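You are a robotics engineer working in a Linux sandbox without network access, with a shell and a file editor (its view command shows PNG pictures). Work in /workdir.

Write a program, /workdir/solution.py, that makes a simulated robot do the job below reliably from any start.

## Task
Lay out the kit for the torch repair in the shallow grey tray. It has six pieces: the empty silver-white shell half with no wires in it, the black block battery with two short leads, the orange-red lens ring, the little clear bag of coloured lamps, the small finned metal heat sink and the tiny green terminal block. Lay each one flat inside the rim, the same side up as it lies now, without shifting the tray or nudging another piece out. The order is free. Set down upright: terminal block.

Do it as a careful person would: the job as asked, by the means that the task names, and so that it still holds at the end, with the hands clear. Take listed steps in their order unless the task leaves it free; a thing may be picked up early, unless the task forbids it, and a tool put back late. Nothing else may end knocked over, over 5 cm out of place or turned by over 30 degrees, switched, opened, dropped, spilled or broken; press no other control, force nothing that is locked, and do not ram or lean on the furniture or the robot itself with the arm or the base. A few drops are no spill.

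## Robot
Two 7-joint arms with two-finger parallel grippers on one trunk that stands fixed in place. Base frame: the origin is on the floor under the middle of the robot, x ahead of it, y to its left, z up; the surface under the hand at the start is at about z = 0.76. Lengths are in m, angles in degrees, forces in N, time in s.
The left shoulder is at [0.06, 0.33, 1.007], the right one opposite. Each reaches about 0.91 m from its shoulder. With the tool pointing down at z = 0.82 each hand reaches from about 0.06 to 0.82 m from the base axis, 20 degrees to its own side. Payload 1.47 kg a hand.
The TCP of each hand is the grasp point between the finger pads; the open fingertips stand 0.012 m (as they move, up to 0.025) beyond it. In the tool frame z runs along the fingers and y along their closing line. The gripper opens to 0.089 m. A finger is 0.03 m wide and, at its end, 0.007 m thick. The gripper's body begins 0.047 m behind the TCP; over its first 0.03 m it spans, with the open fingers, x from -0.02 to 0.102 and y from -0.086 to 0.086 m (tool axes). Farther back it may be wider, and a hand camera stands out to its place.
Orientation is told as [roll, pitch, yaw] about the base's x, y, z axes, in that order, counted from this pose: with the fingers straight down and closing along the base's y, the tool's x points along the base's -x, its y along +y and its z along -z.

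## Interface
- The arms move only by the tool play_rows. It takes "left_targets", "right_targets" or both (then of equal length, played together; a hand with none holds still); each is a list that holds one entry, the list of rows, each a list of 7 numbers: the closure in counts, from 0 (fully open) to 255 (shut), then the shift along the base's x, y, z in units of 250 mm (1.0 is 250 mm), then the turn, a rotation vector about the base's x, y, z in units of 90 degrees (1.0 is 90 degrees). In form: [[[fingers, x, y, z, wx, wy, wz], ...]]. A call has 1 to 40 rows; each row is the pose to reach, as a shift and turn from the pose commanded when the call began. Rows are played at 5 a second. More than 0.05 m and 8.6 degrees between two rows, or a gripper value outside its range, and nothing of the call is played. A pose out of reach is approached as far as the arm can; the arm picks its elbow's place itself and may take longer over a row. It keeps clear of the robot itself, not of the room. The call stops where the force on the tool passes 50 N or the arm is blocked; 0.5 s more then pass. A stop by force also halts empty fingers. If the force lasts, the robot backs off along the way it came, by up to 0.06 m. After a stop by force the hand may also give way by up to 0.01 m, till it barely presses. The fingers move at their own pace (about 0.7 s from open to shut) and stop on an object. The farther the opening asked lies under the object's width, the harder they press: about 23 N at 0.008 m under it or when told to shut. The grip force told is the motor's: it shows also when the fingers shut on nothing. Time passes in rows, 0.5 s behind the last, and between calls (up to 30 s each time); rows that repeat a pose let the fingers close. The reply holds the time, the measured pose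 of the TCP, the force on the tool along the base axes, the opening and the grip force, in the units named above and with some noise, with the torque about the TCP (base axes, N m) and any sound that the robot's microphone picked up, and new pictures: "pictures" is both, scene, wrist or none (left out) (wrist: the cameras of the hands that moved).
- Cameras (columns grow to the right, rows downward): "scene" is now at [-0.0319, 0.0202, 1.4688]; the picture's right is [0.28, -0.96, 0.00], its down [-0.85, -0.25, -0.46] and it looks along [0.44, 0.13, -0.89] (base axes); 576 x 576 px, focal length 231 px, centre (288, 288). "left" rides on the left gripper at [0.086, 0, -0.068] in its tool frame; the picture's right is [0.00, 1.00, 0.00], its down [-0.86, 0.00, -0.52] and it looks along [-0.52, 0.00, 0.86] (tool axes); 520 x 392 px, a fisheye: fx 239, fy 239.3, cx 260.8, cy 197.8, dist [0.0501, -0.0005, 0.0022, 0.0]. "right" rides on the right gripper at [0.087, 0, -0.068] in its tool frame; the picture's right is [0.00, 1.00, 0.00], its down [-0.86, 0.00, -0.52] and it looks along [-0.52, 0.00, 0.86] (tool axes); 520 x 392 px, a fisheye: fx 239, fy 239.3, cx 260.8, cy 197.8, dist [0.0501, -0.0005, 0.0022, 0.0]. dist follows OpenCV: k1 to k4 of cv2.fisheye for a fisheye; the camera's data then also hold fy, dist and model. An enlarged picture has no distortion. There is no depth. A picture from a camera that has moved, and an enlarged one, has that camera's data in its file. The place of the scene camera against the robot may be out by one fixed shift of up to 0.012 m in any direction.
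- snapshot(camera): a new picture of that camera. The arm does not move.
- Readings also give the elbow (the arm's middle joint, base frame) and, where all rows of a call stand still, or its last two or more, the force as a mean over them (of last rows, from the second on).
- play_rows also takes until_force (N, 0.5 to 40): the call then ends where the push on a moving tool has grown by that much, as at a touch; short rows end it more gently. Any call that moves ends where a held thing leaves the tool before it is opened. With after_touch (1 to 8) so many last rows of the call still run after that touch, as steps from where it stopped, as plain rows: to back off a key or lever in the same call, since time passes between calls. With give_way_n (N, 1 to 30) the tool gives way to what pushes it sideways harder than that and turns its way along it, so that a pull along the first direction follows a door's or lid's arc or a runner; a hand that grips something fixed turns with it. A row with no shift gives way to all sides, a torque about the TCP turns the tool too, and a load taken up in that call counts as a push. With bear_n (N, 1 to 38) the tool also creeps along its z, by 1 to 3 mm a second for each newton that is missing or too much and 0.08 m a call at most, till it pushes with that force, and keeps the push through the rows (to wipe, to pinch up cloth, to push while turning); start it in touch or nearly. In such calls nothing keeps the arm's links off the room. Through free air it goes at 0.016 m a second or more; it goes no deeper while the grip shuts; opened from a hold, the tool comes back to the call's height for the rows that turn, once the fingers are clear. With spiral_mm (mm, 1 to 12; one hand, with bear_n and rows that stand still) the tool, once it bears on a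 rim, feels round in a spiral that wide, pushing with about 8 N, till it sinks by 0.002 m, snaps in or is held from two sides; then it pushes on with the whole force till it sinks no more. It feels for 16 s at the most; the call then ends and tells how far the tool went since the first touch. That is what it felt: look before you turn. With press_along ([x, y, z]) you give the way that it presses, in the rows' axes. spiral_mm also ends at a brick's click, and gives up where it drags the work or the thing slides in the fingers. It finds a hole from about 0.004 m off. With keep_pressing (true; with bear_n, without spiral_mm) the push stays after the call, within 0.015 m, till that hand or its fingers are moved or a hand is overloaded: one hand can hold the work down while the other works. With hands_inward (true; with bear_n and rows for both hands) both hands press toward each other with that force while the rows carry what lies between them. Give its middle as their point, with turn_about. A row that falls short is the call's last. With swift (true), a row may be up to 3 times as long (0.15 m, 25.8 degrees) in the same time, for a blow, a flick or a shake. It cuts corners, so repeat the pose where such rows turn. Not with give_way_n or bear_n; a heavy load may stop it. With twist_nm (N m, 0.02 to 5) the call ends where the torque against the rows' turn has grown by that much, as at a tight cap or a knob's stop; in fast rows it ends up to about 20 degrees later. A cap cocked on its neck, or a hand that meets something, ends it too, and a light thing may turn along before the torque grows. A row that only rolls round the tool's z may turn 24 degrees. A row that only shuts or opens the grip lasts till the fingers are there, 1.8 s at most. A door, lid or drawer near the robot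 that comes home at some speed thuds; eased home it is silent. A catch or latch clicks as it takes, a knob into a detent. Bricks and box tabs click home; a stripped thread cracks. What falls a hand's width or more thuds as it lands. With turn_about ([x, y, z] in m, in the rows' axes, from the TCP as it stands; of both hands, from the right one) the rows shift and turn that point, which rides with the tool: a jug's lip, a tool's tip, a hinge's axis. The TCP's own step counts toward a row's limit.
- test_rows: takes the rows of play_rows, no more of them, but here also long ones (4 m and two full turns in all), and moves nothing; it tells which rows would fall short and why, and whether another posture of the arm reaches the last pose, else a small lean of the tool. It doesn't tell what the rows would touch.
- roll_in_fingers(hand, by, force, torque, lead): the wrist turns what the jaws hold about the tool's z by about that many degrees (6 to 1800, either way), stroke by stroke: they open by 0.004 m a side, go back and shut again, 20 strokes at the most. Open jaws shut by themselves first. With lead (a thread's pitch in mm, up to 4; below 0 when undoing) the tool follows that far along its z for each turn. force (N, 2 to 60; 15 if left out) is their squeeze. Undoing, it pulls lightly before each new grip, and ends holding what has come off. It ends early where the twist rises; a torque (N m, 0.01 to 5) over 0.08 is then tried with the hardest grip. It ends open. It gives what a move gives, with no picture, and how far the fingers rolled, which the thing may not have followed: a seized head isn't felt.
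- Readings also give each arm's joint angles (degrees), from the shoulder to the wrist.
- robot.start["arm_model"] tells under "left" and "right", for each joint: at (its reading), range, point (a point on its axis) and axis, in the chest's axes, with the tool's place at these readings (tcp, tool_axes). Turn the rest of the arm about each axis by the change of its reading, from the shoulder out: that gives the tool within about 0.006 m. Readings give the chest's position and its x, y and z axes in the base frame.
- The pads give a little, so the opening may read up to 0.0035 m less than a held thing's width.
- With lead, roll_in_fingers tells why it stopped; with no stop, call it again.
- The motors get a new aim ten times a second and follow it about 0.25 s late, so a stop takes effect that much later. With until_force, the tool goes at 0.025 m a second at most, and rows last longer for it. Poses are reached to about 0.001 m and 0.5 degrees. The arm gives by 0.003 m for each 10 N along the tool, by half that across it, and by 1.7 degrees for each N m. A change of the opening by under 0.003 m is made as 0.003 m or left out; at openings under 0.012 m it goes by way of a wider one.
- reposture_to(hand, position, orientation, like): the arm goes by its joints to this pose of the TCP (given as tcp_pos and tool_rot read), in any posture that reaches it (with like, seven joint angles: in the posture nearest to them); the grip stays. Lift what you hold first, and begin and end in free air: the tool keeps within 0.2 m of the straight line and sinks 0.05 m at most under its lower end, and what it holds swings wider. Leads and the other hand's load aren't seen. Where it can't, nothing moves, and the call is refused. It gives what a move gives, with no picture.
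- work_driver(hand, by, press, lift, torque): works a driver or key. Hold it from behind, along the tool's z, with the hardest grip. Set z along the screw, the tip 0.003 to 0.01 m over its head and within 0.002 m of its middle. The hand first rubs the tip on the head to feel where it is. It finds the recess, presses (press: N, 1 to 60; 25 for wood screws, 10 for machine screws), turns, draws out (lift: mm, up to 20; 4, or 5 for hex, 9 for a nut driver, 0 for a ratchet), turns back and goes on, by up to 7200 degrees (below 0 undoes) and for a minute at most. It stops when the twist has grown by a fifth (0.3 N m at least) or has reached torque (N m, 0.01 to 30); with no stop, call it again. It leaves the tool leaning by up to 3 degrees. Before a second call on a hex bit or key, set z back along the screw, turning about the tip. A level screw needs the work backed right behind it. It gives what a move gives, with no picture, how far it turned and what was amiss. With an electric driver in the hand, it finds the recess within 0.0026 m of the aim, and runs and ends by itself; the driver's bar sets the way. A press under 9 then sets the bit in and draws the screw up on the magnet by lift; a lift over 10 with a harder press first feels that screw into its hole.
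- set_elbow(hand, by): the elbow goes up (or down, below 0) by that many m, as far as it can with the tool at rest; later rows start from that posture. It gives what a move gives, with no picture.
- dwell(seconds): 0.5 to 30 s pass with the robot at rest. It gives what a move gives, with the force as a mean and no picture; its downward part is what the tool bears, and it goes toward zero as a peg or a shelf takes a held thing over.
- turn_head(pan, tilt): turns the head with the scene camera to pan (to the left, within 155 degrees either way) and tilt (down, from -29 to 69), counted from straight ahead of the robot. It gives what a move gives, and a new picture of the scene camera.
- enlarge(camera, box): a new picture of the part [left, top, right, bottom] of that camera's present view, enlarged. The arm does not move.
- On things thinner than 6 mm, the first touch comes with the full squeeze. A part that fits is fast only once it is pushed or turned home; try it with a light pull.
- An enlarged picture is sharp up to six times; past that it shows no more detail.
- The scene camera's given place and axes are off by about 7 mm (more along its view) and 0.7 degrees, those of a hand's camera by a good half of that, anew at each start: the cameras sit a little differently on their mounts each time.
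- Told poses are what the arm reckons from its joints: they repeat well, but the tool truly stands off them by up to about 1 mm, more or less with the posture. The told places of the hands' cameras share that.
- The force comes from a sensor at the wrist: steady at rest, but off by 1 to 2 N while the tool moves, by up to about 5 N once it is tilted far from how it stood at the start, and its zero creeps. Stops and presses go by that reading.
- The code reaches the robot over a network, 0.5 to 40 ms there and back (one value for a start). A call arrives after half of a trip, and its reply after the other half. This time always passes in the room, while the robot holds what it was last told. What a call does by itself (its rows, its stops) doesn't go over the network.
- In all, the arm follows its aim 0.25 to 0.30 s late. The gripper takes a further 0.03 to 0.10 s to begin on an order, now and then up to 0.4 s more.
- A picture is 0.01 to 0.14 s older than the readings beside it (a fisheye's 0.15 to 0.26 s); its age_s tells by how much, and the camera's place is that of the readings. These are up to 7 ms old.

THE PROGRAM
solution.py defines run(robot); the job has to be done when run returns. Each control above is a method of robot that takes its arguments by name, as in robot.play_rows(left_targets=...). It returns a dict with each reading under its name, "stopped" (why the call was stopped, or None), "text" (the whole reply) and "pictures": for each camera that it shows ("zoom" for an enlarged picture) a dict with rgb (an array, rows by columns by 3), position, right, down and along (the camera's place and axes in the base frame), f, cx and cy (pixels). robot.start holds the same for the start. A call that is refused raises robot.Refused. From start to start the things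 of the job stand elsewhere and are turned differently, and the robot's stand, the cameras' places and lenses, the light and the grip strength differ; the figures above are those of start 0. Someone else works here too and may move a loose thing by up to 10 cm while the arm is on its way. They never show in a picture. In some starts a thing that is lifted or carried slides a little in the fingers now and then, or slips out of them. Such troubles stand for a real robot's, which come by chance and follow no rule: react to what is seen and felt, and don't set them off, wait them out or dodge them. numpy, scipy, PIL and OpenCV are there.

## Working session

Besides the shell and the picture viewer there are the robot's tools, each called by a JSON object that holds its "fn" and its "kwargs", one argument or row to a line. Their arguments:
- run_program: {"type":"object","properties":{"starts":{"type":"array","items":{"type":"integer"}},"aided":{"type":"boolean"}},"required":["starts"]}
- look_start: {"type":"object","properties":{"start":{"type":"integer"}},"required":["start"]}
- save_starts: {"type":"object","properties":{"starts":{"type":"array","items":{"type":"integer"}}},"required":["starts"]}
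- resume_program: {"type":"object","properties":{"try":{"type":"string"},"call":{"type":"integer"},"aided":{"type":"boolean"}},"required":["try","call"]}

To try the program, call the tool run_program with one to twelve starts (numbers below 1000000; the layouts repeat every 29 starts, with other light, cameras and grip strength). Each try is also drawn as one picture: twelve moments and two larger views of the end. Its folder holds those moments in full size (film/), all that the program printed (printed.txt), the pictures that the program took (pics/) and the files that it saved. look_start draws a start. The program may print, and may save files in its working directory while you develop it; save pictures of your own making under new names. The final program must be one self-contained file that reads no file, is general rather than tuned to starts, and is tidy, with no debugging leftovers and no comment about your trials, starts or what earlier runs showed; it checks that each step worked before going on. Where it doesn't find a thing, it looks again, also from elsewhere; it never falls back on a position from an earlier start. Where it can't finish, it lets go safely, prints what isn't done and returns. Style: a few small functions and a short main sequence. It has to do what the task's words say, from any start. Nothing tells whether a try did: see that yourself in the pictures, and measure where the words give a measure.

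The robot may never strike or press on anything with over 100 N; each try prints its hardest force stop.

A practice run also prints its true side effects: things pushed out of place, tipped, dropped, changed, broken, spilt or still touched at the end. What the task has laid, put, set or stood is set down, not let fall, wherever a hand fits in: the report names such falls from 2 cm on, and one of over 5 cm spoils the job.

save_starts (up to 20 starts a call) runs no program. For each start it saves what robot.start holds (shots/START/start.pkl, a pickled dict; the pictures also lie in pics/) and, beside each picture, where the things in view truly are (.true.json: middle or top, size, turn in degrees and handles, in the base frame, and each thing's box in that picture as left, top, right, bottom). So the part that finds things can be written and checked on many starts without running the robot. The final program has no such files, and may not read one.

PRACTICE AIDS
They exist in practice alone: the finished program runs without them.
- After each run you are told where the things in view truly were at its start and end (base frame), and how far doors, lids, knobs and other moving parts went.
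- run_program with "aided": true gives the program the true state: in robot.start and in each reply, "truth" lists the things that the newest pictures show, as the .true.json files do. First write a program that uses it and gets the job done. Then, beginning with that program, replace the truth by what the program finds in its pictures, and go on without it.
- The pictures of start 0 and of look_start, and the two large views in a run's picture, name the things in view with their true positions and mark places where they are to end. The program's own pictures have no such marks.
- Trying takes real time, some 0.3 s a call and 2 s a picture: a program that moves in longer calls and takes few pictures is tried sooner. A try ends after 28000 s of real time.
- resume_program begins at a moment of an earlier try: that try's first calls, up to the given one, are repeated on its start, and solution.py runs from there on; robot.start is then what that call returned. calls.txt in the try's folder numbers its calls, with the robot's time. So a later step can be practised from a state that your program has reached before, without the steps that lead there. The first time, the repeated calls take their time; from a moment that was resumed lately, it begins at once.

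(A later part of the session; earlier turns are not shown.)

```bash
cd /workdir && ls && wc -l vision.py motion.py harness.py && cat motion.py
```

```text
aided.py
base_explore.txt
cal.py
cand.pkl
clean.py
ds.py
dv.py
e1.py
e2.py
e3.py
e4.py
e5.py
e6.py
e7.py
e8.py
e9.py
ev_hand.py
ev_hand2.py
ev_scene.py
ev_scene2.py
h0.pkl
h1.pkl
harness.py
harness_v1.py
hs.sh
lay.py
lay2.py
mk.py
mk.sh
motion.py
motion_v1.py
per.py
pics
pv.py
rd.py
runs
sc.sh
sc0.pkl
sc1.pkl
sd.py
shifts.pkl
shots
sl.py
sm.py
solution.py
st.py
start0
survey.py
t1.py
t10.py
t11.py
t12.py
t13.py
t14.py
t15.py
t2.py
t3.py
t4.py
t5.py
t6.py
t7.py
t8.py
t9.py
tab.py
v
vision.py
vision_v1.py
vv.py
w1.pkl
w1.py
w10.py
w2.py
w3.py
w4.pkl
w4.py
w5.py
w6.pkl
w6.py
w7.py
w8.pkl
w8.py
w8a.pkl
w8b.py
w9.py
x1.py
x2.py
  237 vision.py
  455 motion.py
   77 harness.py
  769 total


def shows(picture, thing, place, ground=TABLE, share=1.0):
    """Whether the picture shows the thing at the place, give or take a centimetre."""
    sights = locate(picture, thing, place, 0.025, ground, share)
    return any(np.linalg.norm((sight - place)[:2]) < 0.01 for sight in sights)


def bench_picture(robot):
    """The whole bench as the scene camera sees it, pieced together from enlargements."""
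    camera = robot.turn_head(pan=0, tilt=58)['pictures']['scene']
    corners = np.array(project(camera, [(*corner, TABLE) for corner in BENCH_MIDDLE + box(*2.1 * BENCH_REACH)]))
    size, tile = len(camera['rgb']), 96
    low, high = np.maximum(corners.min(1), 0), np.minimum(corners.max(1), size)
    counts = np.ceil((high - low) / tile).astype(int)
    first = np.clip((low + high - counts * tile) / 2, 0, size - counts * tile).astype(int)
    lefts, tops = (range(start, start + count * tile, tile) for start, count in zip(first, counts))
    tiles = [[robot.enlarge(camera='scene', box=[left, top, left + tile, top + tile])['pictures']['zoom']
              for left in lefts] for top in tops]
    return dict(tiles[0][0], rgb=np.vstack([np.hstack([part['rgb'] for part in row]) for row in tiles]))


# ---------------------------------------------------------------- the hand's shape

def tool_rotation(angles):
    return Rotation.from_euler('ZYX', angles, degrees=True) * Rotation.from_rotvec([0, np.pi, 0])


def finger_reach(opening):
    """How far the fingertips stand beyond the TCP."""
    return np.sqrt(0.055 ** 2 - (opening / 2 - 0.0085) ** 2) - 0.0295


# Where a thing is taken or set down, how the hand leans, and how far off their middle the pads hold it.
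Grip = namedtuple('Grip', 'place pitch roll shift', defaults=[0, 0, 0])


def pose_over(grip, z, opening, back=0):
    """The pose that has the pads about the place and the lowest fingertip corner at z, drawn back along the tool."""
    angles = grip.place[2], grip.pitch, grip.roll
    turn = tool_rotation(angles).as_matrix()
    pads = turn @ [-grip.shift, 0, finger_reach(opening)]
    drop = np.abs(turn[2]) @ [0.015, opening / 2 + 0.007, finger_reach(opening)]
    return np.array([*([*(grip.place[:2] - pads[:2]), z + drop] - back * turn[:, 2]), *angles])


def camera_error(picture, pose, opening):
    """How far a hand camera sits from its told place, along its own axes, judged by the dark open fingers."""
    inner, end = 500 * opening, 1000 * finger_reach(opening) - 1.5
    sides = [((15, inner + 1.5, end), (15, inner + 5.5, end), (0, 0, 0.7)),
             ((12, inner, end), (-12, inner, end), (0, -0.7, 0)),
             ((-15, inner, end - 4), (-15, inner, end - 25), (0, -0.7, 0)),
             ((15, inner + 7, end - 3), (15, inner + 7, end - 9), (0, 0.7, 0))]
    outside, inside = (pose[:3] + tool_rotation(pose[3:]).apply(np.vstack(
        [(np.linspace(a, b, 8) + way * np.array(normal)) * [1, finger, 1] / 1000
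         for a, b, normal in sides for finger in (1, -1)])) for way in (1, -1))
    shade = picture['rgb'].mean(-1, dtype='f4')
    shade = np.minimum(shade, np.float32(np.percentile(shade, 75)))
    error = np.zeros(3)
    for step, count in (0.001, 13), (0.0002, 7):
        errors = error + np.array(list(product(range(-count, count + 1), repeat=3))) * [step, step, 1.5 * step]
        shifts = (errors @ axes(picture))[:, None]
        light, dark = (sample(shade, *project(picture, points - shifts)) for points in (outside, inside))
        error = errors[(light - dark).mean(1).argmax()]
    return error


# ---------------------------------------------------------------- moving

class Setback(Exception):
    """A step did not work out."""


class HemmedIn(Setback):
    """Something keeps the fingers from getting down beside a piece."""


class Arm:
    def __init__(self, robot, side):
        self.robot, self.side, self.sign = robot, side, 1 if side == 'left' else -1
        self.shoulder = np.array([0.06, 0.33 * self.sign])
        self.opening, self.parked = OPEN, False
        self.read(robot.start)
        self.camera_error = camera_error(robot.start['pictures'][side], self.pose, self.width)

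    def read(self, reply):
        self.pose = np.array([*reply[f'{self.side}_tcp_pos'], *reply[f'{self.side}_tool_rot'][::-1]])
        self.width, self.gripping = reply[f'{self.side}_width'], reply[f'{self.side}_grip_force'] > 2

    def fingertips(self):
        return (self.pose[:3] + tool_rotation(self.pose[3:]).apply([0, 0, finger_reach(self.width)]))[:2]

    def polar(self, pose):
        """The pose about the shoulder: distance, bearing, z, twist of the wrist (0 to 360), pitch, roll."""
        x, y = pose[:2] - self.shoulder
        bearing = np.degrees(np.arctan2(y, x))
        return np.array([np.hypot(x, y), bearing, pose[2], self.sign * (pose[3] - bearing) % 360, *pose[4:]])

    def cartesian(self, distance, bearing, z, twist, pitch, roll):
        return np.array([*(self.shoulder + spin([distance, 0], bearing)), z, bearing + self.sign * twist, pitch, roll])

    def strain(self, pose):
        """How awkward a pose near the table is: the wrist too near or far, or twisted too much."""
        wrist = pose[:3] - tool_rotation(pose[3:]).apply([0, 0, 0.28])
        distance, _, _, twist, _, _ = self.polar(np.array([*wrist, *pose[3:]]))
        return 1000 * max(0.24 - distance, distance - 0.65, 0) + 30 * distance + max(abs(twist - 180) - 110, 0)

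    def path(self, poses, step, turn):
        """Poses at most a step and a turn apart that curve round the shoulder."""
        corners, path = [self.polar(pose) for pose in (self.pose, *poses)], []
        for a, b in zip(corners, corners[1:]):
            out, swing, up, twist, pitch, roll = b - a
            length = np.linalg.norm([out, np.radians(swing) * max(a[0], b[0]), up])
            count = int(max(length / step, np.linalg.norm([swing + self.sign * twist, pitch, roll]) / turn)) + 1
            path += [self.cartesian(*polar) for polar in np.linspace(a, b, count + 1)[1:]]
        return path

    def rows(self, path):
        closure, back = 255 * (1 - self.opening / OPEN), tool_rotation(self.pose[3:]).inv()
        rows = [[closure, *(pose[:3] - self.pose[:3]) / 0.25,
                 *(tool_rotation(pose[3:]) * back).as_rotvec(degrees=True) / 90] for pose in path]
        return {f'{self.side}_targets': [np.array(rows).tolist()]}

    def reaches(self, *poses):
        return 'every row is in reach' in self.robot.test_rows(**self.rows(self.path(poses, 0.15, 45)))['text']

    def play(self, pose, step=0.03, **options):
        """Moves toward the pose and tells why it was stopped, if it was."""
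        path = self.path([pose], step, 7.5)
        for first in range(0, len(path), 22):
            reply = self.robot.play_rows(**self.rows(path[first:first + 22]), **options)
            self.read(reply)
            if reply['stopped']:
                return reply['stopped']

    def move(self, pose, step=0.03):
        stopped = self.play(pose, step)
        if stopped or np.linalg.norm(self.pose[:3] - pose[:3]) > 0.005 or abs(wrap(self.pose[3] - pose[3])) > 4:
            raise Setback(stopped or 'the arm fell short')

    def feel_down(self, pose):
        """Lowers the hand until it touches something or is a little below the pose; tells how far above it is."""
        self.play(raised(pose, -0.004), 0.004, until_force=3)
        return self.pose[2] - pose[2]

    def set_fingers(self, opening):
        self.opening = min(opening, OPEN)
        self.play(self.pose)

    def let_go(self):
        self.set_fingers(self.width + 0.007)
        self.play(raised(self.pose, 0.04), 0.012)

    def swing(self, pose):
        """Rises, opens the hand and goes to a high pose, if it can by the joints and with the elbow up."""
        self.parked = False
        if self.pose[2] < HIGH - 0.02:
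            self.move(raised(self.pose, HIGH - 0.01 - self.pose[2]))
        if self.opening < OPEN:
            self.set_fingers(OPEN)
        _, bearing, _, twist, pitch, roll = self.polar(pose).tolist()
        try:
            self.read(self.robot.reposture_to(
                hand=self.side, position=pose[:3].tolist(), orientation=[roll, pitch, float(wrap(pose[3]))],
                like=[-self.sign * bearing, -18, 0, 124, 0, 75, twist - 176]))
        except self.robot.Refused as refusal:
            if not self.reaches(pose):
                raise Setback(refusal) from None
            self.move(pose)

    def park(self):
        if not self.parked:
            self.swing(self.cartesian(0.36, 48 * self.sign, 1.05, 102, 0, 0))
            self.parked = True

    def view(self, spot, span):
        """An enlarged picture of the table within a span of the spot."""
        self.robot.dwell(seconds=0.5)
        camera = self.robot.snapshot(camera=self.side)['pictures'][self.side]
        rim = np.array(project(camera, [(*point, TABLE + 0.01) for point in spot[:2] + circle(span)]))
        size = np.array(camera['rgb'].shape[1::-1])
        half = int(np.clip(np.ptp(rim, axis=1).max() / 2, 60, size.min() / 2 - 10))
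        u, v = np.clip((rim.min(1) + rim.max(1)) / 2, half, size - half).astype(int).tolist()
        picture = self.robot.enlarge(camera=self.side, box=[u - half, v - half, u + half, v + half])['pictures']['zoom']
        return dict(picture, position=picture['position'] + self.camera_error @ axes(picture))

    def sight(self, thing, spot, reach, ground=TABLE, share=1.0):
        return locate(self.view(spot, reach + radius(thing) / 1000 + 0.01), thing, spot, reach, ground, share)

    def look_for(self, thing, spot, reach, ground=TABLE, share=1.0):
        places = self.sight(thing, spot, reach, ground, share)
        if not places:
            raise Setback(f'the {thing.name} is not where it was expected')
        return places[0]


def raised(pose, height):
    return pose + [0, 0, height, 0, 0, 0]


# ---------------------------------------------------------------- picking and placing

Plan = namedtuple('Plan', 'cost arm piece pick put')


def offset(place, origin, thing):
    """From the origin to the place, turning no farther than the thing's grasp needs."""
    return np.array([*(place[:2] - origin[:2]), wrap(place[2] - origin[2], min(thing.symmetry, 180))])


def turned(place, step):
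    return [place + [0, 0, turn] for turn in range(0, 360, step)]


def slot(piece, tray):
    return tray + [*spin(piece.slot[:2], tray[2]) / 1000, piece.slot[2]]


def plans(arms, piece, starts, goals, shift=None, tip=0):
    """Ways to take the piece from a start to a goal, pitching it over by the tip, easiest first."""
    width, found = piece.size[1] / 1000, []
    rolls = [roll for roll in (0, -6, 6, -12, 12) if np.radians(abs(roll)) * (width + 0.007) < 0.005]
    for arm, start, goal, pitch, roll in product(arms, starts, goals, range(-15, min(35, 70 - tip), 5), rolls):
        pick = Grip(start, pitch, roll, np.clip(0.0006 * pitch, -0.009, 0.009) if shift is None else shift)
        put = Grip(goal, pitch + tip, 0, pick.shift)
        first, last = pose_over(pick, TABLE, width), pose_over(put, TABLE, width)
        twist = abs(arm.polar(first)[3] - arm.polar(last)[3])
        leaning = (abs(pitch) / 2 + 1.5 * abs(roll)) * (12 if piece.rounded else 1)
        found.append(Plan(arm.strain(first) + arm.strain(last) + twist / 20 + leaning, arm, piece, pick, put))
    return sorted(found, key=lambda plan: plan.cost)


def plans_to_lay(arms, piece, place, tray):
    return plans(arms, piece, turned(place, 180 if piece.symmetry >= 180 else 15), turned(slot(piece, tray), 180))


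def check_grip(arm, piece):
    if not arm.gripping or abs(arm.width - piece.size[1] / 1000) > 0.006:
        raise Setback(f'the {piece.name} is not in the fingers')


def grasp(arm, piece, pick, ground):
    _, width, height = np.array(piece.size) / 1000
    arm.set_fingers(width + 0.014)
    arm.feel_down(pose_over(pick, ground + height + 0.012, arm.opening))
    if piece.marks:
        arm.look_for(piece, pick.place, 0.008, ground, share=0.7)
    gap = arm.feel_down(pose_over(pick, ground, arm.opening))
    if gap > 0.004:
        raise HemmedIn(f'the fingers do not get down beside the {piece.name}')
    arm.move(pose_over(pick, ground + gap + 0.0005, width))
    arm.set_fingers(width - 0.008)
    check_grip(arm, piece)


def carry(arm, piece, pick, put, ground):
    """Takes the held piece low over the bench and lowers it; tells whether it came down to the ground."""
    width = piece.size[1] / 1000
    z = TABLE + (0.048 if max(pick.place[0], put.place[0]) > 0.5 or piece.size[0] > 100 else 0.04)
    for grip, step in (pick, 0.012), (put, 0.025):
        arm.move(pose_over(grip, z, width), step)
        check_grip(arm, piece)
    gap = arm.feel_down(pose_over(put, ground, width))
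    check_grip(arm, piece)
    return gap < 0.011


class Job:
    """Keeps track of the tray, of where the pieces were first and last seen, and of how each has fared."""

    def __init__(self, robot):
        self.robot, self.arms = robot, [Arm(robot, 'left'), Arm(robot, 'right')]
        self.tray, self.homes, self.hints, self.tries = None, {}, {}, Counter()
        self.touched, self.hemmed_in, self.laid = set(), set(), set()

    def park(self, but=None):
        for arm in self.arms:
            if arm is not but:
                arm.park()

    def scan(self, things):
        self.park()
        picture = bench_picture(self.robot)
        for thing in things:
            self.hints[thing.name] = locate(picture, thing, BENCH_MIDDLE, BENCH_REACH, share=0.9)

    def overlook(self, spot, twist):
        """Brings a hand high over the spot, leaning where that is far, and returns its arm."""
        arm = min(self.arms, key=lambda arm: np.linalg.norm(spot[:2] - arm.shoulder) + 0.2 * arm.parked)
        distance, bearing, *_ = arm.polar(np.array([*spot[:2], 0, 0]))
        pitch, roll = spin([-np.clip(150 * (distance - 0.55), 0, 35), 0], -arm.sign * twist) * [1, -1]
        self.park(but=arm)
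        arm.swing(pose_over(Grip([*spot[:2], bearing + arm.sign * twist], pitch, roll), TABLE, OPEN, back=0.18))
        return arm

    def spots(self, thing):
        yield from self.hints[thing.name]
        self.scan([thing])
        yield from self.hints[thing.name]
        yield from np.array(SEARCH_SPOTS)

    def sightings(self, thing, doubtful=False):
        """Places where a hand's camera sees the thing. If doubtful, the first spot yields faint ones and itself."""
        twist = (180, 180, 120, 240)[self.tries[thing.name] % 4]
        for spot in self.spots(thing):
            with suppress(Setback):
                yield from self.overlook(spot, twist).sight(thing, spot, 0.115, share=0.5 if doubtful else 1)
            if doubtful:
                yield spot
            doubtful = False
        raise Setback(f'the {thing.name} is nowhere to be seen')

    def close_views(self, spot):
        for twist in SIDES:
            with suppress(Setback):
                arm = self.overlook(spot, twist)
                arm.feel_down(pose_over(Grip([*spot[:2], arm.pose[3]]), TABLE + 0.052, OPEN))
                yield arm.view(spot, 0.045)

    def find(self, thing):
        """The thing as it lies, and its place. A block that has been touched may have tipped."""
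        doubtful = thing.block and thing.name in self.touched
        for place in self.sightings(thing, doubtful):
            if not doubtful:
                return thing, place
            if pictures := list(self.close_views(place)):
                fit, lying, place = how_it_lies(pictures, thing, place, self.ground(place))
                if fit > thing.block.least_fit:
                    return lying, place

    def measure_tray(self):
        """Sights the tray from two opposite sides, so that the camera's errors cancel."""
        _, rough = self.find(TRAY)
        rough = rough if self.tray is None else self.tray + offset(rough, self.tray, TRAY)
        sights = [self.overlook(rough, twist).look_for(TRAY, rough, 0.02) for twist in (90, 270)]
        self.tray = rough + np.mean([offset(sight, rough, TRAY) for sight in sights], 0)
        self.hints[TRAY.name] = [self.tray]

    def choose_layout(self):
        """Of the two ways to turn the layout in the tray, takes the one that suits the arms."""
        def cost(tray):
            return sum(plans_to_lay(self.arms, piece, place, tray)[0].cost
                       for piece in PIECES for place in self.hints[piece.name][:1])
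        self.tray = min(turned(self.tray, 180), key=cost)

    def ground(self, place):
        return TRAY_FLOOR if all(np.abs(spin(place[:2] - self.tray[:2], -self.tray[2])) < [0.1, 0.075]) else TABLE

    def choices(self, piece, place):
        """Plans for the piece's next move: out to a cleared place, rolled upright there, or into its slot."""
        cleared = [goal for other in PIECES if other.name in {piece.name, *self.laid}
                   and other.size[0] + 35 > piece.size[0] for goal in turned(self.homes[other.name], 30)]
        if piece.name in self.hemmed_in:
            turn, shift = OTHER_GRIPS[self.tries[piece.name] % len(OTHER_GRIPS)]
            length, width, height = piece.size
            if turn and length < 60:
                piece, place = piece._replace(size=(width, length, height)), place + [0, 0, turn]
            return plans(self.arms, piece, turned(place, 180), cleared, shift)
        if not piece.marks:
            return plans(self.arms, piece, [place], cleared, shift=0.009, tip=60)
        return plans_to_lay(self.arms, piece, place, self.tray)

    def get_ready(self, piece, place):
        """Brings a hand high over the piece, on the easiest plan that the arm can follow to its end."""
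        for plan in self.choices(piece, place)[:12]:
            way = (plan.pick, 0), (plan.pick._replace(roll=0), 0.045), (plan.put, 0.045), (plan.put, 0)
            self.park(but=plan.arm)
            with suppress(Setback):
                plan.arm.swing(pose_over(plan.pick, TABLE, OPEN, back=0.18))
                if plan.arm.reaches(*(pose_over(grip, TABLE + z, plan.piece.size[1] / 1000) for grip, z in way)):
                    return plan
        raise Setback(f'the {piece.name} is out of reach')

    def close_in(self, piece, place):
        """Hovers over the piece until it shows right under the hand, and returns the plan for it."""
        for _ in range(3):
            plan = self.get_ready(piece, place)
            plan.arm.move(pose_over(plan.pick, TABLE + 0.048, OPEN))
            seen = plan.arm.look_for(piece, place, 0.02, self.ground(place), share=0.9) if piece.marks else place
            error, place = offset(seen, place, piece), seen
            if all(np.abs(error) < [0.012, 0.012, 15]):
                return plan._replace(pick=plan.pick._replace(place=plan.pick.place + error))
        raise Setback(f'the {piece.name} shows somewhere else at each look')

    def fetch(self, piece):
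        """Makes the piece's next move."""
        lying, place = self.find(piece)
        self.hints[piece.name] = [place]
        self.homes.setdefault(piece.name, place)
        _, arm, lying, pick, put = self.close_in(lying, place)
        self.touched.add(piece.name)
        grasp(arm, lying, pick, self.ground(pick.place))
        self.hemmed_in.discard(piece.name)
        pick = pick._replace(roll=0)
        try:
            if not carry(arm, lying, pick, put, self.ground(put.place)):
                print(f'Something is in the way of the {piece.name}; putting it back.')
                carry(arm, lying, put, pick, self.ground(pick.place))
            elif self.ground(put.place) == TRAY_FLOOR:
                self.laid.add(piece.name)
        finally:
            self.hints[piece.name].insert(0, arm.fingertips())
        arm.let_go()

    def inspect(self):
        """Checks from above, from up to three sides, that the tray and each laid piece are at their places."""
        unseen = [piece for piece in PIECES if piece.name in self.laid]
        for twist in SIDES:
            picture = self.overlook(self.tray, twist).view(self.tray, 0.15)
            if not shows(picture, TRAY, self.tray):
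                self.measure_tray()
                continue
            unseen = [piece for piece in unseen if not shows(picture, piece, slot(piece, self.tray), TRAY_FLOOR, 0.55)]
            if not unseen:
                break
        for piece in unseen:
            print(f'The {piece.name} is not at its place in the tray.')
            self.laid.remove(piece.name)

    def recover(self):
        """Sets down whatever is still held and draws the hands off."""
        for arm in self.arms:
            if arm.gripping:
                arm.feel_down(raised(arm.pose, TABLE - arm.pose[2]))
            if arm.pose[2] < HIGH - 0.05:
                arm.let_go()

    def lay_out(self):
        while wanted := [piece for piece in PIECES if piece.name not in self.laid and self.tries[piece.name] < TRIES]:
            piece = wanted[0]
            self.tries[piece.name] += 1
            try:
                self.fetch(piece)
                self.inspect()
            except Setback as setback:
                print(f'Setback with the {piece.name}: {setback}')
                if isinstance(setback, HemmedIn):
                    self.hemmed_in.add(piece.name)
                self.recover()


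def run(robot):
    job = Job(robot)
    try:
        job.scan([TRAY, *PIECES])
        job.measure_tray()
        job.choose_layout()
        job.lay_out()
    except (Setback, robot.Refused) as trouble:
        print(f'Stopped: {trouble}')
        job.recover()
    with suppress(Setback):
        job.park()
    missing = [piece.name for piece in PIECES if piece.name not in job.laid]
    print(f'Not laid in the tray: {", ".join(missing)}.' if missing else 'All six pieces lie in the tray.')
```

```bash
cd /workdir && cat vision.py
```

```text
"""Lays the six pieces of the torch repair kit in the grey tray.

Places are (x, y, yaw) and tool poses (x, y, z, yaw, pitch, roll), in metres and degrees.
Each thing is drawn in millimetres about its grasp point; the jaws close along its y.
"""
from collections import Counter, namedtuple
from contextlib import suppress
from itertools import product

import cv2
import numpy as np
from scipy.spatial.transform import Rotation

TABLE = 0.76
TRAY_FLOOR = TABLE + 0.004
TONES = {TABLE: 1, TRAY_FLOOR: 0.82}  # how light each ground is drawn
HIGH = 0.95  # the hands travel freely above this height
OPEN = 0.0888
BENCH_MIDDLE, BENCH_REACH = np.array([0.52, 0.05]), np.array([0.32, 0.55])
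SEARCH_SPOTS = list(product((0.31, 0.52, 0.73), (0.44, 0.22, 0, -0.22, -0.44)))
SIDES = 180, 60, 300  # twists of the wrist that show a thing from all round
OTHER_GRIPS = (90, 0), (0, 0.01), (0, -0.01), (90, 0.01), (90, -0.01)  # turn and shift, for a hemmed-in piece
TRIES = 12


def box(length, width, x=0, y=0):
    return np.array([(-1, -1), (1, -1), (1, 1), (-1, 1), (-1, -1)]) * [length / 2, width / 2] + [x, y]


def circle(radius, x=0):
    angles = np.linspace(0, 2 * np.pi, 25)
    return np.stack([x + radius * np.cos(angles), radius * np.sin(angles)], -1)


def spin(points, yaw):
    cos, sin = np.cos(np.radians(yaw)), np.sin(np.radians(yaw))
    return np.asarray(points) @ np.array([[cos, sin], [-sin, cos]])


def wrap(angle, period=360):
    return (angle + period / 2) % period - period / 2


# A mark is a cue that shows within or along some outlines, at each of the given heights.
Mark = namedtuple('Mark', 'cue heights outlines')
# A block can tip over; the outlines on its faces, listed by (axis, side), tell how it lies.
Block = namedtuple('Block', 'least_fit faces')
# A rounded thing rolls in the grip unless both fingertips reach flat down to the ground.
Thing = namedtuple('Thing', 'name size symmetry slot least_score marks block rounded', defaults=[None, False])

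SHELL_RIM = np.array([(45, 27), (40, 26), (34, 23), (28, 20), (21, 18.7), (-55, 18.3), (-51, -18.3), (36, -18.3),
                      (46, -21), (57, -25)])
FINS = [np.array([(-10, y), (10, y)]) for y in np.linspace(-10.5, 10.5, 13)]
COMB = [np.array([(y, -4.2), (y, 6.5)]) for y in np.linspace(-10.5, 10.5, 13)] + [np.array([(-11, -4.2), (11, -4.2)])]
SCREWS = [circle(1.7, x) for x in (-7.5, -2.5, 2.5, 7.5)]
WIRE_HOLES = [box(3.2, 4, x, -3.2) for x in (-7.5, -2.5, 2.5, 7.5)]
# Upright, tipped with the top toward -x, and upside down.
STANCES = [Rotation.from_euler('zy', angles, degrees=True).as_matrix()
           for angles in ((0, 0), (0, -90), (90, -90), (180, -90), (270, -90), (90, 180))]

TRAY = Thing('tray', (200, 150, 25), 180, None, 0.57, [Mark('edge', [24], [box(197, 147)])])
PIECES = [
    Thing('heat sink', (20, 22, 13), 180, (73, 15, 0), 0.4,
          [Mark('edge', [13], FINS), Mark('edge', [1], [box(20, 22)]), Mark('busy', [2, 13], [box(20, 22)])],
          Block(0.44, {(2, 1): FINS, (0, 1): COMB, (0, -1): COMB})),
    Thing('lens ring', (50, 50, 11), 1, (6, 33, 90), 0.3,
          [Mark('red', [0, 5, 11], [circle(25), circle(21.5)])]),
    Thing('battery', (42, 22, 20), 180, (55, -24, 90), 0.66,
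          [Mark('dark', [0, 20], [box(41.5, 21.5)])]),
    Thing('bag of lamps', (52, 34, 12), 360, (3, -36, 90), 0.3,
          [Mark('red', [6], [box(9, 5, 0.8, 8.3)]), Mark('green', [6], [box(9, 5, -0.6, -3)]),
           Mark('amber', [6], [box(9, 5, 8.1, -9)])], rounded=True),
    Thing('shell half', (115, 39, 23), 360, (-55, -4, 90), 0.5,
          [Mark('edge', [18], [SHELL_RIM]), Mark('ridge', [18], [SHELL_RIM]), Mark('grey', [18], [box(90, 30, -10)])]),
    Thing('terminal block', (20, 10, 13), 180, (61, 48, 90), 0.42,
          [Mark('green', [0, 13], [box(20, 10)])], Block(0.32, {(2, 1): SCREWS, (1, 1): WIRE_HOLES})),
]


# ---------------------------------------------------------------- seeing

def axes(camera):
    return np.array([camera['right'], camera['down'], camera['along']])


def project(camera, points):
    x, y, z = np.moveaxis((np.asarray(points) - camera['position']) @ axes(camera).T, -1, 0)
    if camera.get('model') == 'fisheye':
        off_axis = np.hypot(x, y) + 1e-9
        angle = np.arctan2(off_axis, z)
        scale = angle * np.polyval([*camera['dist'][::-1], 1], angle ** 2) / off_axis
    else:
        scale = 1 / np.maximum(z, 1e-3)
    return camera['cx'] + camera['f'] * scale * x, camera['cy'] + camera.get('fy', camera['f']) * scale * y


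def sample(image, u, v):
    return cv2.remap(image, np.float32(u - 0.5), np.float32(v - 0.5), cv2.INTER_LINEAR,
                     borderMode=cv2.BORDER_REPLICATE)


def blur(image, sigma):
    return cv2.GaussianBlur(image, (0, 0), sigma)


def plan_view(picture, xs, ys, ground, height):
    """The picture laid onto a level above the ground, evened out in colour, and where it has data."""
    u, v = project(picture, np.stack(np.broadcast_arrays(xs, ys[:, None], ground + height / 1000), -1))
    rows, columns = picture['rgb'].shape[:2]
    seen = (u > 2) & (v > 2) & (u < columns - 2) & (v < rows - 2)
    pixels_per_cell = np.median(np.hypot(np.diff(u), np.diff(v)))
    view = sample(blur(picture['rgb'], np.clip(0.3 * pixels_per_cell, 0.1, 3)), u, v).astype('f4') + 1
    colours = view[seen][::7] if seen.sum() > 100 else np.ones((10, 3))
    light = np.argsort(colours.sum(1))[len(colours) * 55 // 100:len(colours) * 9 // 10]
    return view / colours[light].mean(0) * TONES[ground], seen


def edges(brightness, seen, grain, softness, faintest):
    """Edges as vectors at twice their normal's angle, up to 1 long."""
    dy, dx = np.gradient(blur(np.log(brightness + 0.15), softness / grain), grain)
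    weight = seen / (dx * dx + dy * dy + faintest ** 2)
    return np.float32(np.dstack([(dx * dx - dy * dy) * weight, 2 * dx * dy * weight]))


def cue_map(cue, view, seen, grain):
    """How strongly each cell shows the cue, up to 1."""
    if cue == 'edge':
        return blur(edges(view.mean(-1), seen, grain, 0.4, 0.025), 0.7 / grain)
    shade = np.log(view.mean(-1) + 0.15)
    if cue == 'ridge':
        xx, yy, xy = (cv2.Sobel(blur(shade, 0.6 / grain), -1, *order) for order in ((2, 0), (0, 2), (1, 1)))
        weight = seen * (xx + yy < 0) / (np.hypot(xx - yy, 2 * xy) + 0.04 * grain ** 2)
        return blur(np.float32(np.dstack([(yy - xx) * weight, -2 * xy * weight])), 0.5 / grain)
    detail = (blur(shade, 0.4 / grain) - blur(shade, 1.2 / grain)) ** 2
    if cue == 'busy':
        return seen * (1 - 1 / (1 + blur(detail, 1 / grain) / 0.03 ** 2))
    if cue == 'grey':
        view = blur(view, 1 / grain)
        tint = cv2.dilate(np.ptp(view, axis=-1) / (view.max(-1) + 0.1), np.ones((int(12 / grain) | 1,) * 2))
        plain = np.clip(3 - 10 * tint, 0, 1) * np.clip(view.max(-1) / 0.15 - 2, 0, 1)
        return seen * (2 * plain - 1) * (1 - 1 / (1 + blur(detail, 3 / grain) / 0.02 ** 2))
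    if cue == 'dark':
        return seen * np.clip((0.5 - view.max(-1)) / 0.15, 0, 1)
    r, g, b = np.moveaxis(view / (view.max(-1, keepdims=True) + 0.1), -1, 0)
    if cue == 'green':
        across_screws = np.ones((int(4 / grain) | 1,) * 2)
        return seen * cv2.morphologyEx(np.clip((g - np.maximum(r, b)) / 0.2, 0, 1), cv2.MORPH_CLOSE, across_screws)
    return seen * np.clip((r - np.maximum(g, b)) / 0.3 if cue == 'red' else (np.minimum(r, g) - b) / 0.25, 0, 1)


def stencil(mark, yaw, grain, half):
    """Weights that score a cue map: along the outlines for lines, else inside against the surround."""
    lines = [np.round((spin(outline, yaw) / grain + half) * 16).astype('i4') for outline in mark.outlines]
    if mark.cue in ('edge', 'ridge'):
        field = np.zeros((2 * half + 1, 2 * half + 1, 2), 'f4')
        for line in lines:
            for a, b in zip(line, line[1:]):
                twice = 2 * np.arctan2(*(b - a)[::-1])
                cv2.line(field, a.tolist(), b.tolist(), (-np.cos(twice), -np.sin(twice)), shift=4)
        return field / np.linalg.norm(field, axis=-1).sum()
    inside = cv2.fillPoly(np.zeros((2 * half + 1,) * 2, 'u1'), lines, 1, shift=4)
    away = cv2.distanceTransform(1 - inside, cv2.DIST_L2, 3) * grain
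    surround = (away > 1.25) & (away < 5)
    penalty = {'grey': 0, 'busy': 1}.get(mark.cue, 1.75)
    return np.float32(inside / inside.sum() - penalty * surround / surround.sum())


def radius(thing):
    return np.hypot(*thing.size[:2]) / 2


def grid(centre, reach, grain, margin):
    """The x and y of cells, grain mm wide, that lie within reach of the centre or in a margin of so many more."""
    cells = np.round(np.ones(2) * reach * 1000 / grain) + margin
    return [middle + np.arange(-n, n + 1) * grain / 1000 for middle, n in zip(centre, cells)]


def matches(picture, thing, centre, reach, ground, grain, yaws, count):
    """The best few (score, place) of the thing within reach of the centre, on a grid of grain mm."""
    half = int((radius(thing) + 5) / grain) + 1
    xs, ys = grid(centre, reach, grain, half)
    layers = [np.float32(np.min([cue_map(mark.cue, *plan_view(picture, xs, ys, ground, height), grain)
                                 for height in mark.heights], 0)) for mark in thing.marks]
    best, best_yaw = -1, 0
    for yaw in yaws:
        fits = [cv2.matchTemplate(layer, stencil(mark, yaw, grain, half), cv2.TM_CCORR)
                for layer, mark in zip(layers, thing.marks)]
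        score = np.prod(np.maximum(fits, 0.02), 0) ** (1 / len(fits))
        best, best_yaw = np.maximum(score, best), np.where(score > best, yaw, best_yaw)
    found = []
    for _ in range(count):
        row, column = np.unravel_index(best.argmax(), best.shape)
        found.append((float(best[row, column]), np.array([xs[column + half], ys[row + half], best_yaw[row, column]])))
        cv2.circle(best, (int(column), int(row)), int(radius(thing) / grain), -1, -1)
    return [match for match in found if match[0] > 0]


def locate(picture, thing, centre, reach, ground=TABLE, share=1.0):
    """Places where the picture shows the thing with at least that share of its usual score, best first."""
    grain = max(0.8, radius(thing) / 45)
    step = min(np.degrees(2.5 * grain / radius(thing)), 10)
    rough = matches(picture, thing, centre, reach, ground, grain, np.arange(0, thing.symmetry, step), 3)
    fine = [matches(picture, thing, place, 0.005, ground, 0.6, place[2] + np.linspace(-step, step, 9), 1)[0]
            for _, place in rough]
    return [place for score, place in sorted(fine, key=lambda match: -match[0]) if score >= share * thing.least_score]


def wireframe(piece, turn, eye):
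    """The visible outlines of a turned block, cast from the eye onto the level of the block's middle."""
    for axis, side in product(range(3), (1, -1)):
        if side * (eye @ turn)[axis] > piece.size[axis] / 2:
            for outline in box(*np.delete(piece.size, axis)), *piece.block.faces.get((axis, side), []):
                points = np.insert(outline, axis, side * piece.size[axis] / 2, 1) @ turn.T
                yield eye[:2] + (points - eye)[:, :2] * eye[2] / (eye[2] - points[:, 2:])


def stance_fits(picture, piece, stance, spot, ground):
    """For yaws all round, the best (fit, x, y, yaw) of a block in that stance near the spot."""
    grain, half, middle = 0.5, 52, np.abs(stance[2]) @ piece.size / 2
    xs, ys = grid(spot, 0.015, grain, half)
    view, seen = plan_view(picture, xs, ys, ground, middle)
    layer = edges(view.min(-1), seen, grain, 0.3, 0.1)
    eye = 1000 * (picture['position'] - [*spot[:2], ground]) - [0, 0, middle]
    for yaw in range(0, 360, 6):
        turn = Rotation.from_euler('z', yaw, degrees=True).as_matrix() @ stance
        lines = stencil(Mark('edge', [middle], wireframe(piece, turn, eye)), 0, grain, half)
        _, fit, _, (column, row) = cv2.minMaxLoc(cv2.matchTemplate(layer, lines, cv2.TM_CCORR))
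        yield fit * np.sqrt(lines.any(-1).sum() / 500), xs[column + half], ys[row + half], yaw


def how_it_lies(pictures, piece, spot, ground):
    """The (fit, block as it lies, place) that best explain the pictures. A tipped block has no marks."""
    fits = np.mean([[list(stance_fits(picture, piece, stance, spot, ground)) for stance in STANCES]
                    for picture in pictures], 0)
    stance, yaw = np.unravel_index(fits[..., 0].argmax(), fits.shape[:2])
    tipped = piece._replace(size=tuple(np.abs(STANCES[stance]) @ piece.size), marks=[])
    return fits[stance, yaw, 0], tipped if stance else piece, fits[stance, yaw, 1:]
```

```bash
cd /workdir && cat harness.py mk.sh sm.py; cat x2.py; ls runs
```

```text
# ================= dev harness
import pickle, time, traceback
_TN = {'parts tray': 'tray', 'upper torch shell': 'shell half', 'lens ring': 'lens ring', 'small parts bag': 'bag of lamps', 'torch battery': 'battery', 'used heat sink': 'heat sink', 'terminal block': 'terminal block'}
_T, _L, _REC, _N = {}, [], [], [0, 0]
def _log(*a):
    _L.append(' '.join(map(str, a)))
def _true(name):
    t = _T.get(name)
    if t is None: return None
    o = {'battery': (-.008, -.0095), 'shell half': (0, -.00195)}.get(name, (0, 0))
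    return np.array([*(np.array(t['centre'][:2]) + spin(o, t['yaw'])), t['yaw'] + (90 if name in ('bag of lamps', 'heat sink') else 0)])
class _Proxy:
    def __init__(s, r): s.r = r; s.start = r.start; s.Refused = r.Refused; s.note(r.start)
    def note(s, r):
        if r.get('pictures'): _N[1] += 1
        for t in r.get('truth', []):
            if t['name'] in _TN and 'centre' in t and 'size' in t: _T[_TN[t['name']]] = t
    def __getattr__(s, n):
        def f(**k):
            _N[0] += 1
            try: r = getattr(s.r, n)(**k)
            except s.r.Refused as e: _log(_N[0], n, 'REFUSED', e, k if n != 'play_rows' else ''); raise
            s.note(r)
            h = k.get('hand') or ('left' if 'left_targets' in k else 'right')
            if n in ('play_rows', 'reposture_to'):
                _log(_N[0], n[:4], h[0], len(k.get(h + '_targets', [[]])[0]), 'F' if 'until_force' in k else '', r[h + '_tcp_pos'], r[h + '_tool_rot'], r[h + '_width'], r[h + '_grip_force'], r[h + '_contact_force'], np.round(r[h + '_joint angles']).astype(int).tolist(), r['time_s'], (r['stopped'] or '')[:90], *[l for l in r['text'].split('\n') if 'sound' in l or 'heard' in l])
            if n == 'test_rows' and 'every row is in reach' not in r['text']: _log(_N[0], 'TEST', r['text'][:300])
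            return r
        return f
_locate, _matches, _ready, _fetch = locate, matches, Job.get_ready, Job.fetch
_S = []
def matches(*a):
    m = _matches(*a)
    if a[-1] == 1: _S.extend(m)
    return m
def locate(picture, thing, centre, reach, ground=TABLE, share=1.0):
    _S.clear(); t0 = time.process_time()
    out = _locate(picture, thing, centre, reach, ground, share)
    t = _true(thing.name); S = sorted(_S, key=lambda m: -m[0])
    def err(p):
        if t is None: return np.round(p, 3).tolist()
        d = offset(p, t, thing); return np.round([*spin(d[:2], -t[2]) * 1000, d[2]], 1).tolist()
    _log('   LOC', f'pic{_N[1] - 1}', thing.name, reach, 'need %.2f' % (share * thing.least_score), [('%.2f' % s, err(p)) for s, p in S], '%.1fs' % (time.process_time() - t0))
    _REC.append(dict(pic=_N[1] - 1, cam={k: v for k, v in picture.items() if k != 'rgb'}, name=thing.name, centre=centre, reach=reach, ground=ground, share=share, found=S, true=t, truth=dict(_T)))
    return out
def _r(self, piece, place):
    p = _ready(self, piece, place); _log('   PLAN', piece.name, '%.0f' % p.cost, p.arm.side, p.pick.place.round(3), p.put.place.round(3), (p.pick.pitch, p.pick.roll) + ((p.put.pitch, int(p.pick.shift * 1000), int(p.piece.size[1])) if self.ground(p.put.place) == TABLE else ())); return p
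def _f(self, piece):
    t = _true('tray')
    _log('== FETCH', piece.name, 'tray', self.tray.round(4), 'err', None if t is None else (offset(self.tray, t, TRAY) * [1000, 1000, 1]).round(1))
    _JOB[:] = [self]
    _fetch(self, piece)
_JOB = []
_hil = how_it_lies
def how_it_lies(pictures, piece, spot, ground):
    fit, lying, place = _hil(pictures, piece, spot, ground); t = _T.get(piece.name)
    if t: _log('   LIES', f'pic{_N[1] - 1}', piece.name, len(pictures), 'fit %.2f' % fit, np.round(lying.size), 'up' if lying.marks else 'tipped', 'truth', t['tilt'], t['foot_top_z'], 'spot off', ((spot[:2] - t['centre'][:2]) * 1000).round(), 'err', ((place[:2] - t['centre'][:2]) * 1000).round(), 'yaw', place[2], t['yaw'])
    return fit, lying, place
Job.get_ready, Job.fetch = _r, _f
_run, _print = run, print
def print(*a):
    _log('PRINT', *a); _print(*[str(x)[:140] for x in a])
def run(robot):
    np.set_printoptions(suppress=True)
    try: _run(_Proxy(robot))
    except Exception: _log(traceback.format_exc()); raise
    finally:
        t = _true('tray')
        if _JOB and t is not None:
            t = _JOB[0].tray + offset(t, _JOB[0].tray, TRAY)
            for p in PIECES:
                q = _true(p.name)
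                if q is not None:
                    d = offset(q, slot(p, t), p); _log('END', p.name, np.round([*spin(d[:2], -t[2]) * 1000, d[2]], 1), 'tilt', _T[p.name]['tilt'], _T[p.name]['foot_top_z'])
        open('log.txt', 'w').write('\n'.join(_L) + '\n'); pickle.dump(_REC, open('rec.pkl', 'wb'))
#!/bin/sh
cd /workdir; cat vision.py motion.py > clean.py
if [ "$1" = clean ]; then cp clean.py solution.py; else cat clean.py harness.py $1 > solution.py; fi
python3 -m pyflakes clean.py 2>/dev/null; python3 -c "import solution"; wc -l clean.py
import sys,glob,re,pickle,collections,numpy as np
runs=[r for p in sys.argv[1:] for r in sorted(glob.glob(f'runs/{p}*'),key=lambda s:int(s.split('start')[1]))]
for r in runs:
    L=open(r+'/log.txt').read().split('\n')
    ends=[l for l in L if l.startswith('END')]
    e=[[float(x) for x in re.search(r'\[(.*?)\]',l).group(1).split()] for l in ends]
    tilt=[l.split('tilt')[1].split()[0] for l in ends]
    te=[l.split('err')[1] for l in L if l.startswith('== FETCH') and 'None' not in l]
    print(r[5:],'maxerr',np.abs(e).max(0) if e else None,'tilt',''.join(tilt),'tray',te[-1] if te else None,'plans',[(l.split('[')[0].split()[-2:][0]+l.split('[')[0].split()[-1][0]+l[l.rfind('('):].replace(' ','').replace('(0,0)','')) for l in L if 'PLAN' in l])
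    for l in L:
        if (l.startswith('PRINT') and 'All six' not in l) or 'REFUSED' in l or 'TEST' in l or 'Trace' in l or 'LIES' in l or 'DROP' in l or 'sound' in l or 'heard' in l: print('     ',l[:200])

# ---- experiment: roll pieces over and photograph each stance
_DATA = []
def _roll(job, name, yaw, width, goal, pitch=60):
    """grasp at the true centre with tool yaw, put at goal pitched; returns the put yaw"""
    c = np.array(_T[name]['centre'][:2]); width /= 1000
    start = np.array([*(c + spin([-0.009, 0], yaw) * 1), yaw])
    best = []
    for arm in job.arms:
        for gy in range(0, 360, 15):
            pick, put = pose_over(start, TABLE, (0, 0), width), pose_over([*goal, gy], TABLE, (pitch, 0), width)
            best.append((arm.strain(pick) + arm.strain(put) + abs(arm.polar(pick)[3] - arm.polar(put)[3]) / 20, arm.side, gy, arm))
    for cost, _, gy, arm in sorted(best, key=lambda b: b[:3])[:8]:
        end = np.array([*goal, gy]); job.park(but=arm)
        arm.swing(pose_over(start, TABLE, (0, 0), OPEN, back=.18))
        if arm.reaches(pose_over(start, TABLE, (0, 0), width), pose_over(start, TABLE + .04, (0, 0), width), pose_over(end, TABLE + .04, (pitch, 0), width), pose_over(end, TABLE, (pitch, 0), width)): break
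    arm.move(pose_over(start, TABLE + .04, (0, 0), OPEN)); arm.set_fingers(width + .014)
    gap = arm.feel_down(pose_over(start, TABLE, (0, 0), arm.opening))
    arm.move(pose_over(start, TABLE + gap + .0005, (0, 0), width)); arm.set_fingers(width - .008); w = arm.width
    arm.move(pose_over(start, TABLE + .03, (0, 0), width), .012); arm.move(pose_over(end, TABLE + .03, (pitch, 0), width), .025)
    gap2 = arm.feel_down(pose_over(end, TABLE, (pitch, 0), width)); job.robot.snapshot(camera=arm.side)
    arm.let_go(); job.robot.snapshot(camera=arm.side)
    _print(name, 'roll cost %.0f' % cost, arm.side, 'w', w, 'gaps %.4f %.4f' % (gap, gap2), _T[name]['tilt'], _T[name]['foot_top_z'], 'off', ((np.array(_T[name]['centre'][:2]) - goal) * 1000).round(), 'yaw', gy, _T[name]['yaw'])
    return gy
def _shots(job, name, stance, yaw):
    for twist in (180, 60, 300):
        c = np.array(_T[name]['centre'][:2]) + np.random.uniform(-.02, .02, 2)
        try: arm = job.overlook(c, twist)
        except Setback: continue
        for kind, span in (('high', .14), ('close', .045)):
            p = arm.view(c if kind == 'high' else np.array(_T[name]['centre'][:2]), span); _DATA.append(dict(pic=_N[1] - 1, cam={k: v for k, v in p.items() if k != 'rgb'}, name=name, stance=stance, yaw=yaw, kind=kind, truth=dict(_T[name])))
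        c = np.array(_T[name]['centre'][:2]) + np.random.uniform(-.003, .003, 2)
        try: arm.move(pose_over([*c, arm.pose[3]], TABLE + .048, (0, 0), OPEN))
        except Setback: continue
        p = arm.view(c, .045); _DATA.append(dict(pic=_N[1] - 1, cam={k: v for k, v in p.items() if k != 'rgb'}, name=name, stance=stance, yaw=yaw, kind='hover', truth=dict(_T[name])))
def run(robot):
    np.set_printoptions(suppress=True)
    robot = _Proxy(robot); job = Job(robot); job.scan([])
    np.random.seed(int(_T['heat sink']['centre'][0] * 1000))
    try:
        for name, wy, wx in (('heat sink', 22, 20), ('terminal block', 10, 20)):
            home = np.array(_T[name]['centre'][:2]); yaw = _true(name)[2] + 180 * np.random.randint(2)
            try:
                _shots(job, name, 'up', yaw)
                y = _roll(job, name, yaw, wy, home); _shots(job, name, 'end', y + 180)
                y = _roll(job, name, y + 180, wy, home); _shots(job, name, 'up', y)
                y = _roll(job, name, y + 90 + 180 * np.random.randint(2), wx, home); _shots(job, name, 'side', y + 180)
                y = _roll(job, name, y, wx, home); _shots(job, name, 'down', y + 90)
                y = _roll(job, name, y, wx, home); _shots(job, name, 'side', y)
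                y = _roll(job, name, y, wx, home)
            except Setback as s: _print(name, s); job.recover()
    finally:
        open('log.txt', 'w').write('\n'.join(_L) + '\n'); pickle.dump(_DATA, open('data.pkl', 'wb'))
002_start1
004_start0
005_start0
006_start0
007_start0
008_start1
008_start10
008_start11
008_start12
008_start2
008_start3
008_start4
008_start5
008_start6
008_start7
008_start8
008_start9
009_start1
009_start11
009_start12
009_start13
009_start14
009_start2
009_start5
009_start8
010_start15
010_start16
010_start17
010_start18
010_start19
010_start20
010_start21
010_start22
010_start23
010_start24
010_start25
010_start26
011_start0
011_start2
012_start1
012_start10
012_start11
012_start13
012_start24
012_start3
012_start4
012_start5
012_start6
012_start7
012_start8
012_start9
013_start9
014_start9
015_start12
015_start14
015_start15
015_start16
015_start17
015_start18
015_start19
015_start20
015_start9
016_start18
017_start13
017_start17
017_start4
```

```bash
cd /workdir && sed -i 's/Block(0.44, /Block(0.4, /' vision.py && ./mk.sh
```

```text
692 clean.py
```

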